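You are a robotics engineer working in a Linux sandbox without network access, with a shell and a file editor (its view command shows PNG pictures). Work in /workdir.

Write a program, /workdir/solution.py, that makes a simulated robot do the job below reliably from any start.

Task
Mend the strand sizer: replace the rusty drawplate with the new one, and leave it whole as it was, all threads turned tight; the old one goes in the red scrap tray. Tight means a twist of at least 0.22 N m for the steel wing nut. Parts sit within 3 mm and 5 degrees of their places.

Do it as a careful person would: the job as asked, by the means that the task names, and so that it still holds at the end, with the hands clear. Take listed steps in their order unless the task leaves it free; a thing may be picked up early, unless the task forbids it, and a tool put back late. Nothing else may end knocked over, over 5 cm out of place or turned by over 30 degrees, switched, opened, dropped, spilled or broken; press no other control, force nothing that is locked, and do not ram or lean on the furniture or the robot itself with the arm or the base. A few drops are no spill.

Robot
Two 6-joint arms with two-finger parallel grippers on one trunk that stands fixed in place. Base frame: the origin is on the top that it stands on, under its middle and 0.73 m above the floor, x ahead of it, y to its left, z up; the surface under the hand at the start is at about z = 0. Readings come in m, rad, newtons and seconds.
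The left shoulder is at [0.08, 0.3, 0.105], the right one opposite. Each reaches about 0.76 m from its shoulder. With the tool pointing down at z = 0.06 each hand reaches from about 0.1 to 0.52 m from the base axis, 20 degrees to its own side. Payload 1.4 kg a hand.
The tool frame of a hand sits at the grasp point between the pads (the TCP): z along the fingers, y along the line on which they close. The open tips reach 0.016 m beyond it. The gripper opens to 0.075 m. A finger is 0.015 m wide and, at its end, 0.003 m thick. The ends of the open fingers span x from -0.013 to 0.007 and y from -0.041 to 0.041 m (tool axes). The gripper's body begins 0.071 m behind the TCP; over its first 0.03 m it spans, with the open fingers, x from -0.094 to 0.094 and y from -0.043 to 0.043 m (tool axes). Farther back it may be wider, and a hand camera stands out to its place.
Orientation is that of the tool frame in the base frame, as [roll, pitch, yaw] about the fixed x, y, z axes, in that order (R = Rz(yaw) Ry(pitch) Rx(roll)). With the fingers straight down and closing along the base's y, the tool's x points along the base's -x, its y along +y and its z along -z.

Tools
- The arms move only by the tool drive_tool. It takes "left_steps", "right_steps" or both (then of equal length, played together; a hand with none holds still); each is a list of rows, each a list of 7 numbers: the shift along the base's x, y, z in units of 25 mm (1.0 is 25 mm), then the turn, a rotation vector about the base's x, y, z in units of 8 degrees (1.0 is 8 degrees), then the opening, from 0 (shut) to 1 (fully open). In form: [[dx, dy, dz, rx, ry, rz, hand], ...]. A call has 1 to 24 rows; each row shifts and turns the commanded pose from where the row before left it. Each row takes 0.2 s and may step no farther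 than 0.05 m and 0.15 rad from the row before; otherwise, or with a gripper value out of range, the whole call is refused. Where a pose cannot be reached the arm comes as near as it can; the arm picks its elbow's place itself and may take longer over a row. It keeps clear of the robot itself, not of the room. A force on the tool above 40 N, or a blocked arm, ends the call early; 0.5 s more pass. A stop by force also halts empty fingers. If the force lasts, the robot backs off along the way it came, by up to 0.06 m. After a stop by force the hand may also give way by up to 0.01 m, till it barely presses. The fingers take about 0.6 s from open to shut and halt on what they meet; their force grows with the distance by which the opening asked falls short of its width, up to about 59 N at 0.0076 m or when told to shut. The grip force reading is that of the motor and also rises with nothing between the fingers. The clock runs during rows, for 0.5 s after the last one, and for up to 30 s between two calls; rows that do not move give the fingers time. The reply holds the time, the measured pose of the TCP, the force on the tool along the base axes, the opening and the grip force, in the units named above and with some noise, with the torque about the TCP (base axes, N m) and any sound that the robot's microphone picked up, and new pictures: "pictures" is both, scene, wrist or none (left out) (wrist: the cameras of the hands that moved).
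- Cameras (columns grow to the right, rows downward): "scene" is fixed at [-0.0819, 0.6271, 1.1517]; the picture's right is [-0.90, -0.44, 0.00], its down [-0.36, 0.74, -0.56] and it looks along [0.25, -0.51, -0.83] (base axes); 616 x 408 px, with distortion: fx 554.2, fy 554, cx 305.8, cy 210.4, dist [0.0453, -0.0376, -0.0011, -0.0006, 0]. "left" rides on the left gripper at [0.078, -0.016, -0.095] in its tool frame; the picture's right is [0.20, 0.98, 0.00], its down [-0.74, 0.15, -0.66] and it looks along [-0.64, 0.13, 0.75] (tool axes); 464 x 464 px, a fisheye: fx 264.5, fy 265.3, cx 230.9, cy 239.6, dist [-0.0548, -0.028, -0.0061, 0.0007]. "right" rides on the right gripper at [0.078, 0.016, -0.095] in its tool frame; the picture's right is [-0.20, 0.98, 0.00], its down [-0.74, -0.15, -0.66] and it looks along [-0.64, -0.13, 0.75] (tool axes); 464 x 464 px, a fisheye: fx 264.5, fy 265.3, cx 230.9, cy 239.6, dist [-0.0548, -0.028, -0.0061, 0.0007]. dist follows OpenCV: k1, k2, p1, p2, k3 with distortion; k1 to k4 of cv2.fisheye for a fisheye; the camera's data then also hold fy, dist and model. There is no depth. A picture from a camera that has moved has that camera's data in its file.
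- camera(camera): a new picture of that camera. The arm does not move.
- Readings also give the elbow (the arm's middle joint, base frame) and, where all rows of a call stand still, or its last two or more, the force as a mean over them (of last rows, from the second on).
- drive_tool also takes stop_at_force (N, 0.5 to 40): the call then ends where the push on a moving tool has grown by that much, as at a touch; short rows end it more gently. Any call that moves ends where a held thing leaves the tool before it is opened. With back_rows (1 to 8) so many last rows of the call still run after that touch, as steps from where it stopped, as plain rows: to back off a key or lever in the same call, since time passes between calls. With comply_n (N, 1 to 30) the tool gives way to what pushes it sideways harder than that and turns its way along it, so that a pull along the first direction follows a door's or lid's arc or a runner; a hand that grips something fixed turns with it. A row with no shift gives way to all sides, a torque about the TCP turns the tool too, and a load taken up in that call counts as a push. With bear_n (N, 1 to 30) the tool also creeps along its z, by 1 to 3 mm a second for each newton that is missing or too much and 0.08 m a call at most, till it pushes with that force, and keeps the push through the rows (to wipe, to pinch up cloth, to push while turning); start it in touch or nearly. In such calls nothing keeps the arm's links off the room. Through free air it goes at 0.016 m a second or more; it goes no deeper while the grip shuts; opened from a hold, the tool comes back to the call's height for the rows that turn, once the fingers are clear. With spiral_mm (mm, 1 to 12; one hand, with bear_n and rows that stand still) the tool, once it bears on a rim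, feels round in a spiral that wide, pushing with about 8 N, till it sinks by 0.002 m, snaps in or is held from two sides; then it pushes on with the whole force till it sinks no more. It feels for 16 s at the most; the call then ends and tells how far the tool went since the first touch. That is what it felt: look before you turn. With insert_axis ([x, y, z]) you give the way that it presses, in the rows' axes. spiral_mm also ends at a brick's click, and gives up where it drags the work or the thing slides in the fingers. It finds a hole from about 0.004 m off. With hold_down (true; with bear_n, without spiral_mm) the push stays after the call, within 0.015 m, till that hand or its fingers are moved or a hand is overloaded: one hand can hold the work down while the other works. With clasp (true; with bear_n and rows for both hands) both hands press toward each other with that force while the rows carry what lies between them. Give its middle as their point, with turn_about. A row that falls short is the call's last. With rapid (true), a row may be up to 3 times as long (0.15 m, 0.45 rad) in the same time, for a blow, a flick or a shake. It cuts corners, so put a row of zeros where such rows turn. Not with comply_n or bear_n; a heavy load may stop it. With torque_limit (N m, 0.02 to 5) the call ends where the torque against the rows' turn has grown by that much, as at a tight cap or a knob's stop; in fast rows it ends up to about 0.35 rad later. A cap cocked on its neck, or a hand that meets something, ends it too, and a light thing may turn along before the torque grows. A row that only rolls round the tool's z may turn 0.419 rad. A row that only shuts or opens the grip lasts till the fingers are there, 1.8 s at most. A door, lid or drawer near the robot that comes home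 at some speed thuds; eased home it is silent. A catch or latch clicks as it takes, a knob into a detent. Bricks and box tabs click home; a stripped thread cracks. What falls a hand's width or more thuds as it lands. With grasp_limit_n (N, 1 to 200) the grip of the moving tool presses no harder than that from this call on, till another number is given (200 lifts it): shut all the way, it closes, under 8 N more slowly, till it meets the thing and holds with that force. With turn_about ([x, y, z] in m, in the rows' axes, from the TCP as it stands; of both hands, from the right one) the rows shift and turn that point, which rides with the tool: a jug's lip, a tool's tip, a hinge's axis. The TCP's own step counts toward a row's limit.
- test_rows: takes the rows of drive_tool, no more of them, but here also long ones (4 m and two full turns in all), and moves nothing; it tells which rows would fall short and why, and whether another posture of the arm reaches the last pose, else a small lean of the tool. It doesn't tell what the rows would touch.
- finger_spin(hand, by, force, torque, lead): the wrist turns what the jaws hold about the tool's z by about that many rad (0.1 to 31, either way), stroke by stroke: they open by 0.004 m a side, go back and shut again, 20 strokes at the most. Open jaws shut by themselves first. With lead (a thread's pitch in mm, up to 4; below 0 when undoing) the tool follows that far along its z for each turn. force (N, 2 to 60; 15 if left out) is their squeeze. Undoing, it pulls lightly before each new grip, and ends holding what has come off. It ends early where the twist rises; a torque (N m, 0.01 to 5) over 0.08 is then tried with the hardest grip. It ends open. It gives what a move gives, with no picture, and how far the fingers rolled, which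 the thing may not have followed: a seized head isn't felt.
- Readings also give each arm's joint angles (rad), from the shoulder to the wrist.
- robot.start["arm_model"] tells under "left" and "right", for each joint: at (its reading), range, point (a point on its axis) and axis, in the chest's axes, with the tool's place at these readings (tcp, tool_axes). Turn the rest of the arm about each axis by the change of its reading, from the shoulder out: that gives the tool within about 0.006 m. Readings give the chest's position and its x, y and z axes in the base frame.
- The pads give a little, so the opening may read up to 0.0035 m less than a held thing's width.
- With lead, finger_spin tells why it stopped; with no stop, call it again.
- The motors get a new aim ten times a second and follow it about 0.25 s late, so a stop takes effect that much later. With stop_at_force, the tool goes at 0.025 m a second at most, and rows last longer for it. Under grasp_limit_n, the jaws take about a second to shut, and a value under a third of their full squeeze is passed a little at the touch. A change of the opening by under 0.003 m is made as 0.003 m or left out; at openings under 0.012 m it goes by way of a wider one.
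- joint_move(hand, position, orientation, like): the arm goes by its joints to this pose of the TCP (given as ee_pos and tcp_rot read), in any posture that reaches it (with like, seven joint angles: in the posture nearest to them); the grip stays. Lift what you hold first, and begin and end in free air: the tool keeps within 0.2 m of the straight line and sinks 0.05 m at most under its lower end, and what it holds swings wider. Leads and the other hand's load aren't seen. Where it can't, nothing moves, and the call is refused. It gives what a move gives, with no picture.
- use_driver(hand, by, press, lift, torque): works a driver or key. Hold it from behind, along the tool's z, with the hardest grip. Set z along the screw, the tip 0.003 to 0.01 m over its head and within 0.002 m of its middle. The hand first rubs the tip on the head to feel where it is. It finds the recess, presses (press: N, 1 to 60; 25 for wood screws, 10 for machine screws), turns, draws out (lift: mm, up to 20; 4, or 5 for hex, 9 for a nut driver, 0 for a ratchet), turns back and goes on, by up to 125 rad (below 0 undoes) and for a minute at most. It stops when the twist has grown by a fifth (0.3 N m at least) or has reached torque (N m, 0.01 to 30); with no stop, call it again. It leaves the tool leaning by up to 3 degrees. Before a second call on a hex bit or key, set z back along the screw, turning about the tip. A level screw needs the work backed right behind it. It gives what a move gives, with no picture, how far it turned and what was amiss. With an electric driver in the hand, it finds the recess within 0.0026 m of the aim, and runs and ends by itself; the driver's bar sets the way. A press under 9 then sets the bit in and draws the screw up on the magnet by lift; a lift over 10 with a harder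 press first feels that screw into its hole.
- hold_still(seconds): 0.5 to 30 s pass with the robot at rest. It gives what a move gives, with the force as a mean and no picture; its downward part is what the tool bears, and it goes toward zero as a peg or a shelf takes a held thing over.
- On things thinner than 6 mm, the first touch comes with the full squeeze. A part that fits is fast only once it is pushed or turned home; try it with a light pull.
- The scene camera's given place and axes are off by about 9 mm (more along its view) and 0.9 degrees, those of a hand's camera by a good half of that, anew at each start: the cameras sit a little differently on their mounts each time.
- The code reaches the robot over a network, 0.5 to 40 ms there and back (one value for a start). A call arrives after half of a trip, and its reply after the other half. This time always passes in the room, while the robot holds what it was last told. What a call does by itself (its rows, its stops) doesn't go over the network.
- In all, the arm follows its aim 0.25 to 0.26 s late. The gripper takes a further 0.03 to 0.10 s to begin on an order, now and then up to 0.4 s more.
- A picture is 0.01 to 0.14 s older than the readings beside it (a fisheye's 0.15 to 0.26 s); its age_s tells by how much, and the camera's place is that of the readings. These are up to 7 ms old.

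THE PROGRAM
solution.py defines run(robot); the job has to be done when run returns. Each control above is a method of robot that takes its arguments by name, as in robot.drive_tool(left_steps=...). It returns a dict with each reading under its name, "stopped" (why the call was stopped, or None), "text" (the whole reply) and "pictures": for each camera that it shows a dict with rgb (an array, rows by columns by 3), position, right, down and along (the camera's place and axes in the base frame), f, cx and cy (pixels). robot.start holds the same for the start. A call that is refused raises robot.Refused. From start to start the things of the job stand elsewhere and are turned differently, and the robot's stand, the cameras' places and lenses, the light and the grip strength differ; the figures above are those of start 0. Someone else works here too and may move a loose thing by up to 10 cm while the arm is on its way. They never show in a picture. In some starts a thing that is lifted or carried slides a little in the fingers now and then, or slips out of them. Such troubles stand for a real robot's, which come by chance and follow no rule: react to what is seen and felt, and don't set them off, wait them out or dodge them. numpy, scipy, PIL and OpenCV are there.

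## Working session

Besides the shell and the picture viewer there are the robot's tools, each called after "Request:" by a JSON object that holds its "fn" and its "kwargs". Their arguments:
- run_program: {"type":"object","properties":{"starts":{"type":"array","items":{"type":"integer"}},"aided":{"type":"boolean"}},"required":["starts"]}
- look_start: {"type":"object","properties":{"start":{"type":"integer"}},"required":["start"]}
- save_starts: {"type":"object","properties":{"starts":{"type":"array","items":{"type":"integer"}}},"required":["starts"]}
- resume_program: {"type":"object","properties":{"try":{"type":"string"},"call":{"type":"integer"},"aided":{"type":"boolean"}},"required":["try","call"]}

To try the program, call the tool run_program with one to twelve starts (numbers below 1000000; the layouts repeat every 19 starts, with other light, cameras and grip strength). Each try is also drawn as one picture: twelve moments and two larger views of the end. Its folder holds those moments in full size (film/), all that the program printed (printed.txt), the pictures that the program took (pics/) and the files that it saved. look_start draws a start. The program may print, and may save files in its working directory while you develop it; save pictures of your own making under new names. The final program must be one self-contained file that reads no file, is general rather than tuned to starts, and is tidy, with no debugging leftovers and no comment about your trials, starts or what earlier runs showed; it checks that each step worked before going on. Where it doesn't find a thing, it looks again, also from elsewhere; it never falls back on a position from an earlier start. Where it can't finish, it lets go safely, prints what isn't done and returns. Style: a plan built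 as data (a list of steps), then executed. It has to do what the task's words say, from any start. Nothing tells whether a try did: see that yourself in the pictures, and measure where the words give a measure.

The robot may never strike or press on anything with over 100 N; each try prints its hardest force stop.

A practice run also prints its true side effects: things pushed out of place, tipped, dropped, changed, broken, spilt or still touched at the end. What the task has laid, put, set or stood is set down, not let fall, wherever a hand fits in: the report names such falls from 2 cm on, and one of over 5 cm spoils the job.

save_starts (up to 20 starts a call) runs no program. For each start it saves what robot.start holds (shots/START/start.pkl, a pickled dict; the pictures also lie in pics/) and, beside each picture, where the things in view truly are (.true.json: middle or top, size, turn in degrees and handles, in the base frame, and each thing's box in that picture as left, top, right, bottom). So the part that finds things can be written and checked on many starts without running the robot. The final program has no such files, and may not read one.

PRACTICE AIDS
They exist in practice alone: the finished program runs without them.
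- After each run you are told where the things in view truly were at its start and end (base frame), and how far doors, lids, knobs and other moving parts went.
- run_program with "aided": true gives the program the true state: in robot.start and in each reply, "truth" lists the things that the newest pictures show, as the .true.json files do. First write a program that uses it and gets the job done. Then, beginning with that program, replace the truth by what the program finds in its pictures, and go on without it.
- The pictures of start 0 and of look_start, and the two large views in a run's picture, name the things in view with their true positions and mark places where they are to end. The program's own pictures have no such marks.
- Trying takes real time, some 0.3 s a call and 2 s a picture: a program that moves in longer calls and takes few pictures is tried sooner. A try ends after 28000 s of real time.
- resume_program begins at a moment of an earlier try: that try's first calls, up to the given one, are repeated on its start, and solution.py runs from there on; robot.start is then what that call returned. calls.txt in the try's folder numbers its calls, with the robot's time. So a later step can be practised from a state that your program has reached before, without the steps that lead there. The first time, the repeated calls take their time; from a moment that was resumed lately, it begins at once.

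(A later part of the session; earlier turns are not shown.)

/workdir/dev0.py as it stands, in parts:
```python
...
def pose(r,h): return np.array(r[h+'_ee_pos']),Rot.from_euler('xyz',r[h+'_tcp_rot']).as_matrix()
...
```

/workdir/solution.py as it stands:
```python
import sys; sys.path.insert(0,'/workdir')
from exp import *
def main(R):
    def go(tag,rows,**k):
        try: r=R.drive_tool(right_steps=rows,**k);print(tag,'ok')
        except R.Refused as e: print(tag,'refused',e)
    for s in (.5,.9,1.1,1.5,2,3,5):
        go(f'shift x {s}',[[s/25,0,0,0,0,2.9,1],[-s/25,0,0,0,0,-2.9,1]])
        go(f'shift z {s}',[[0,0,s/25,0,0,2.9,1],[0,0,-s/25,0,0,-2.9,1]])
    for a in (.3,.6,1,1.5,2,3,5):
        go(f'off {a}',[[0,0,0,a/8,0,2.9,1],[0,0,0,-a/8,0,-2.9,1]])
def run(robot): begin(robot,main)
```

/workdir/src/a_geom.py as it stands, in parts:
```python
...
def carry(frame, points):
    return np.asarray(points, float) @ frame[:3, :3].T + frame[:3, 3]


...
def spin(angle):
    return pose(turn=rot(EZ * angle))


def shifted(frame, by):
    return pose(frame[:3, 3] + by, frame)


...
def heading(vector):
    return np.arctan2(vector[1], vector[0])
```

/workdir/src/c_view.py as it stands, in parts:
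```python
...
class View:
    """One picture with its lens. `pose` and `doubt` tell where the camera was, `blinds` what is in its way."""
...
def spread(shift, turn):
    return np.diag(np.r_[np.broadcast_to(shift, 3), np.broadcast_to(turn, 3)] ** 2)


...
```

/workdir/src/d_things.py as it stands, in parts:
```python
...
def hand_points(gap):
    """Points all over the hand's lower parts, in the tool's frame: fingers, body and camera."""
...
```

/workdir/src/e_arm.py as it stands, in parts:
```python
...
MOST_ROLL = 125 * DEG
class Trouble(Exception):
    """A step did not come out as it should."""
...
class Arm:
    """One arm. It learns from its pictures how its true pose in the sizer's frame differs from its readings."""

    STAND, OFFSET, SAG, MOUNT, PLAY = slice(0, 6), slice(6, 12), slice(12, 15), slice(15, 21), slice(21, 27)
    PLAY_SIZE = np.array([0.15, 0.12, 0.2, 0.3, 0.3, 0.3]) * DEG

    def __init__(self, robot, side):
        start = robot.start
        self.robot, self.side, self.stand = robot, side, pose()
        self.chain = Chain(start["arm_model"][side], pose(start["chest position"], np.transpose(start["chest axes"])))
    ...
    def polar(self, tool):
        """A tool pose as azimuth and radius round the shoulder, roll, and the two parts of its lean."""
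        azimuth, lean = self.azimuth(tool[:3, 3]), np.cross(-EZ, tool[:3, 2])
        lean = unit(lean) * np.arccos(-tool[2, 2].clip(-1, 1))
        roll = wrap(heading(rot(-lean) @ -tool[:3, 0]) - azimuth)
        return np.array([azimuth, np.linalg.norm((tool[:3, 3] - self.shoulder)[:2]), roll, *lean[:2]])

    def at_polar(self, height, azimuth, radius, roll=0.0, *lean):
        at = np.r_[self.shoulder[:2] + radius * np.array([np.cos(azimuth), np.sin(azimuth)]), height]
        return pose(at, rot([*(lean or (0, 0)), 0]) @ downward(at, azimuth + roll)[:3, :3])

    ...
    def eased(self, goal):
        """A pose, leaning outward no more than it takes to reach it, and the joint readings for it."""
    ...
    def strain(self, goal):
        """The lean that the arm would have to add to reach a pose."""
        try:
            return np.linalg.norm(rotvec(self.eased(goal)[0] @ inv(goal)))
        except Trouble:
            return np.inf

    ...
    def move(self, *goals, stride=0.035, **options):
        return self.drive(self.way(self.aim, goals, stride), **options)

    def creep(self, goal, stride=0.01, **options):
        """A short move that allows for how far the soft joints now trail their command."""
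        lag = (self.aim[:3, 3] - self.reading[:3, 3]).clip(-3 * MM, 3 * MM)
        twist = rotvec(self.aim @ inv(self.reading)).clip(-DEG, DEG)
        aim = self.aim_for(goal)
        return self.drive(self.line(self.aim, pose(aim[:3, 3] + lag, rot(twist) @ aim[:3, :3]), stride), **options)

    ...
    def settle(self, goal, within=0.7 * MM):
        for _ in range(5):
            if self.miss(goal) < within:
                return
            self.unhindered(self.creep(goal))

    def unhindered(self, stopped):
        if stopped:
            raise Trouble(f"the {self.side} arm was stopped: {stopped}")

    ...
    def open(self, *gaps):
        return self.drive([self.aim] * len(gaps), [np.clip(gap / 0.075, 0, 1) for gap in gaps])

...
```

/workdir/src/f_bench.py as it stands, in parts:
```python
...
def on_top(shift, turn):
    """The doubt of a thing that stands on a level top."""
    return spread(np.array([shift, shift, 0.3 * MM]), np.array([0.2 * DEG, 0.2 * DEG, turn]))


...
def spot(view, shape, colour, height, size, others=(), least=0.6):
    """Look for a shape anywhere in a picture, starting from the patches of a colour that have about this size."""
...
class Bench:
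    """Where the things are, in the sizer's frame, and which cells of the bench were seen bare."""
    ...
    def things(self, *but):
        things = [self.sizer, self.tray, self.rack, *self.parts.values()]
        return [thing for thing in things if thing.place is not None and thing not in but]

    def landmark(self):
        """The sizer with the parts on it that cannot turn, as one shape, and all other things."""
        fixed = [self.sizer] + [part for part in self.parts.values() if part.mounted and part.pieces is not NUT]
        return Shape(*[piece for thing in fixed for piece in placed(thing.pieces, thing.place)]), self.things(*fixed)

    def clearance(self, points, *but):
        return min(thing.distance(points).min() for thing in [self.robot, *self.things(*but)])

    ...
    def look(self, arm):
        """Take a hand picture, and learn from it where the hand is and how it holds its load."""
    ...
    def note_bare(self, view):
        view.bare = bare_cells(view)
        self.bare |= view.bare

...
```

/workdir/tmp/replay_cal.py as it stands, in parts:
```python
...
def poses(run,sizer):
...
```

```bash
cd /workdir && cat runs/009_start3/solution.py | tail -40; tail -30 runs/009_start3/out.txt; head -20 runs/015_start3/calls.txt
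```

```text
import sys; sys.path.insert(0,'/workdir')
from exp import *
def main(R):
    def go(rows,**k):
        r=R.drive_tool(right_steps=rows,**k);print(np.round(np.array(r['right_ee_pos'])*1000,1),np.round(np.degrees(r['right_tcp_rot']),1),r['right_wrist_force'],r['right_ft_torque'],r['stopped'],r['clock']);return r
    go([[0,0,0,0,0,0,1]])
    print('tiny shifts .004 x 24 x 3')
    for i in range(3): go([[0,0.004,0,0,0,0,1]]*24)
    print('shifts .014 x 24 x 2 (8.4 each; 6 if rounded)')
    for i in range(2): go([[0,-0.014,0,0,0,0,1]]*24)
    print('rolls with shift .014 (8.4)')
    for i in range(2): go([[0,0.014,0,0,0,2.8*s,1] for s in [1]*4+[-1]*8+[1]*8+[-1]*4])
    print('torque stops in mid roll')
    go([[0,0,0,0,0,2.8,1]]*4)
    for tl in (.02,.05,.1):
        go([[0,0,0,0,0,-2.8,1]]*4,torque_limit=tl)
        go([[0,0,0,0,0,2.8,1]]*4,torque_limit=tl)
def run(robot): begin(robot,main)
[ 398.8 -297.7  130.7] [ 179.8    0.2 -180. ] [-0.1, -0.3, 0.9] [-0.01, -0.01, -0.01] None 0.8
tiny shifts .004 x 24 x 3
[ 399.6 -295.5  131.4] [ 179.8    0.3 -179.9] [-1.8, 0.2, -1.1] [-0.02, -0.02, 0.02] None 6.1
[ 398.9 -293.6  130.3] [ 179.8    0.2 -179.9] [-0.7, -1.1, -0.5] [-0.01, 0.0, 0.02] None 11.4
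[ 398.6 -291.6  130.4] [ 179.8    0.1 -179.9] [1.0, -0.7, -0.1] [-0.01, -0.01, -0.03] None 16.7
shifts .014 x 24 x 2 (8.4 each; 6 if rounded)
[ 398.3 -300.1  130.3] [179.8   0.  179.9] [-1.3, 0.1, -1.0] [0.0, 0.02, 0.02] None 22.0
[ 399.  -309.5  130.5] [179.9   0.2 179.9] [-0.1, 0.7, -0.2] [-0.01, -0.03, 0.03] None 27.3
rolls with shift .014 (8.4)
[ 400.  -300.2  130.8] [ 179.9    0.3 -179.8] [0.7, -0.3, 0.8] [-0.01, 0.03, 0.03] None 32.6
[ 399.8 -289.7  131.6] [-180.     0.3 -180. ] [-1.3, -0.6, -0.6] [0.02, -0.01, 0.03] None 37.9
torque stops in mid roll
[ 397.6 -290.5  130.8] [179.6   0.1 -90.7] [1.7, -0.2, 0.2] [0.04, 0.04, -0.04] None 39.2
[ 398.7 -290.5  130.7] [ 179.9    0.4 -179.9] [-1.4, 0.4, -0.6] [0.0, 0.02, 0.03] None 41.0
[ 398.2 -290.8  129.8] [179.7   0.3 -90.7] [0.9, -0.1, -0.1] [0.02, -0.01, -0.02] None 42.8
[ 398.2 -290.5  130.7] [ 179.8    0.5 -179.7] [-1.2, -0.3, 0.0] [0.01, 0.01, 0.03] None 44.5
[ 398.  -290.7  130.5] [179.5   0.1 -90.4] [2.1, 0.6, 1.1] [0.01, 0.05, 0.0] None 46.2
[ 399.1 -290.4  131.3] [ 179.8    0.4 -179.9] [1.1, 0.0, 1.6] [0.04, 0.0, 0.02] None 47.5
[ 397.9 -290.4  130.3] [179.4   0.1 -90.6] [1.9, 0.1, 0.7] [0.01, 0.0, -0.01] None 48.8
1 2.8 s drive_tool
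2 2.8 s camera
3 6.3 s drive_tool
4 6.3 s camera
5 12.4 s drive_tool
6 12.4 s camera
7 15.2 s drive_tool
8 16.1 s drive_tool
9 17.3 s drive_tool
10 17.3 s camera
11 18.4 s drive_tool
12 19.7 s drive_tool
13 20.6 s drive_tool
14 21.7 s drive_tool
15 22.8 s drive_tool
16 23.9 s drive_tool
17 25.1 s drive_tool
18 26.2 s drive_tool
19 27.3 s drive_tool
20 28.4 s drive_tool
```

```bash
cd /workdir && cat > src/g_job.py <<'E'
from f_bench import *  # dev


# ---------------------------------------------------------------- moving about

REST_HEIGHT, REST_RADIUS, REST_AZIMUTH = 0.165, 0.2, 10 * DEG
HOVER = 14 * MM


class Mover:
    """Takes the hands about the bench, one at a time, and looks for things."""

    def __init__(self, robot):
        self.robot, self.bench = robot, Bench()
        self.arms = [Arm(robot, side) for side in ("right", "left")]
        self.scene = None

    def room(self, arm, tools, gap, load=None, held=None):
        """How far the hand and its load keep from all other things at these tool poses."""
        points = np.vstack([hand_points(gap)] + ([carry(held, load.points)] if load else []))
        return self.bench.clearance(np.vstack([carry(tool, points) for tool in tools]), load)

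    def travel(self, arm, goal):
        """Go up, round the shoulder and down to a pose, no higher than it takes to keep clear of all things."""
        for other in self.arms:
            if other is not arm and not other.resting:
                self.rest(other)
        self.go(arm, goal)

    def go(self, arm, goal):
        arm.resting, start = False, arm.tool
        ends = arm.polar(start), arm.polar(goal)
        way = np.linalg.norm((goal - start)[:2, 3])
        stations = np.linspace(*ends, 2 + int(max(way / 0.025, abs(ends[1][2] - ends[0][2]) / 0.3)))
        wanted = min(12 * MM, 0.8 * min(self.room(arm, [end], arm.gap, arm.load, arm.held) for end in (start, goal)))
        height = max(start[2, 3], goal[2, 3])
        while True:
            path = [arm.eased(arm.at_polar(height, *station))[0] for station in stations]
            if height > 0.19 or self.room(arm, path, arm.gap, arm.load, arm.held) >= wanted:
                break
            height += 8 * MM
        stride = 0.025 if arm.load else 0.035
        if height > start[2, 3] + 4 * MM:
            arm.unhindered(arm.move(path[0], stride=stride))
        if height > goal[2, 3] + 4 * MM:
            arm.unhindered(arm.move(*path[1:], stride=stride))
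            path = [goal]
        arm.unhindered(arm.move(*path[1:-1], goal, stride=stride))

    def rest_pose(self, arm, roll=0.0):
        azimuth = heading(arm.stand[:3, 0]) + REST_AZIMUTH * (1 if arm.side == "left" else -1)
        return arm.at_polar(REST_HEIGHT, azimuth, REST_RADIUS, roll)

    def rest(self, arm, roll=0.0):
        self.go(arm, self.rest_pose(arm, roll))
        arm.resting = True

    def scene_view(self):
        view = View(self.robot.camera(camera="scene")["pictures"]["scene"])
        if self.scene is not None:
            view.pose, view.doubt = self.scene, spread(2 * MM, 0.1 * DEG)
        return view

    def sweep(self, arm):
        """Pictures from the resting hand, from the robot's middle round to straight ahead."""
        for roll in (110, 65, 20):
            self.rest(arm, roll * DEG * (1 if arm.side == "right" else -1))
            yield self.bench.look(arm)

    def views(self):
        """Pictures of the whole bench, from one place after another."""
        for arm in self.arms:
            if not arm.resting:
                self.rest(arm)
        yield self.scene_view()
        for arm in self.arms:
            yield from self.sweep(arm)

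    def find(self, thing, view=None):
        """Find a thing anywhere in a picture, or else anywhere on the bench."""
        if not (view and self.bench.find(view, thing)) and not any(self.bench.find(view, thing) for view in self.views()):
            raise Trouble(f"the {thing.name} is nowhere to be seen")

    def survey(self):
        """Find the sizer, the tray, the rack with the new plate, and the bench's bare places."""
        bench = self.bench
        for arm in self.arms:
            bench.know_fingers(arm, View(self.robot.start["pictures"][arm.side]))
        for view in self.views() if bench.sizer.place is None else ():
            fit = spot(view, bench.landmark()[0], BAR_MARK, least=0.25)
            if fit:
                self.anchor(view, fit)
                break
        if bench.sizer.place is None:
            raise Trouble("the sizer is nowhere to be seen")
        for arm, thing in zip(self.arms, (bench.rack, bench.tray)):
            for view in self.sweep(arm):
                bench.find(view, thing)
        for thing in (bench.rack, bench.tray):
            if thing.place is None:
                self.find(thing)

    def anchor(self, view, fit):
        eye, seen = view.pose[:3, 3], fit.found[:3, 3]
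        sizer = pose(eye + (seen - eye) * eye[2] / (eye[2] - seen[2])) @ spin(heading(fit.found[:3, 0]))
        for arm in self.arms:
            arm.anchor(sizer, on_top(20 * MM, 2 * DEG))
        self.bench.anchor(sizer)
        if not view.fisheye:
            self.scene = view.pose = inv(sizer) @ view.pose
            self.bench.note_bare(view)


# ---------------------------------------------------------------- taking and placing parts

class Handler(Mover):
    """Takes parts, and sets them down on the bench or into their places."""

    def choose(self, part, *places):
        """The arm and the grasp (the tool's pose in the part's frame) that best serve a part's ways."""
        def cost(arm, grasp):
            tools = [place @ grasp for place in places]
            roll = abs(arm.polar(tools[0])[2])
            if roll > MOST_ROLL - 8 * DEG or self.room(arm, tools[:1], part.opening, part, pose((0, 0, -1))) < 3 * MM:
                return np.inf
            tools = [arm.at_polar(tool[2, 3], *arm.polar(tool)[:2]) if part.round and k else tool for k, tool in enumerate(tools)]
            return (sum(5 * arm.strain(tool) + 0.2 * arm.polar(tool)[1] for tool in tools) + 0.01 * roll
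                    + np.arccos(-grasp[2, 2]) + 3 * abs(grasp[1, 3]))

        options = [(cost(arm, grasp), arm, grasp) for arm in self.arms for grasp in part.grasps]
        least, arm, grasp = min(options, key=lambda option: option[0])
        if least == np.inf:
            raise Trouble(f"no hand gets at the {part.name}")
        return arm, grasp

    def reach_for(self, arm, part, grasp):
        """Bring the open fingers round a part, steering by pictures."""
        self.travel(arm, shifted(part.place @ grasp, EZ * self.above(part, grasp)))
        arm.open(part.opening)
        for rise in (self.above(part, grasp), 0.0):
            view = self.bench.look(arm)
            if not self.bench.follow(view, part):
                self.find(part, view)
                raise Trouble(f"the {part.name} was not where it had been")
            arm.unhindered(arm.creep(shifted(part.place @ grasp, EZ * rise), stop_at_force=None))
            arm.settle(shifted(part.place @ grasp, EZ * rise), 1.5 * MM if rise else 0.9 * MM)

    def above(self, part, grasp):
        """How far the hand has to be above a grasp for its fingertips to clear the part and its stud."""
        top = max(part.size[2], STUD_TOP - part.place[2, 3] if part.mounted and part.round else 0)
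        return top - (grasp[2, 3] - TIP) + 10 * MM
E
echo
```

```text
(no output)
```

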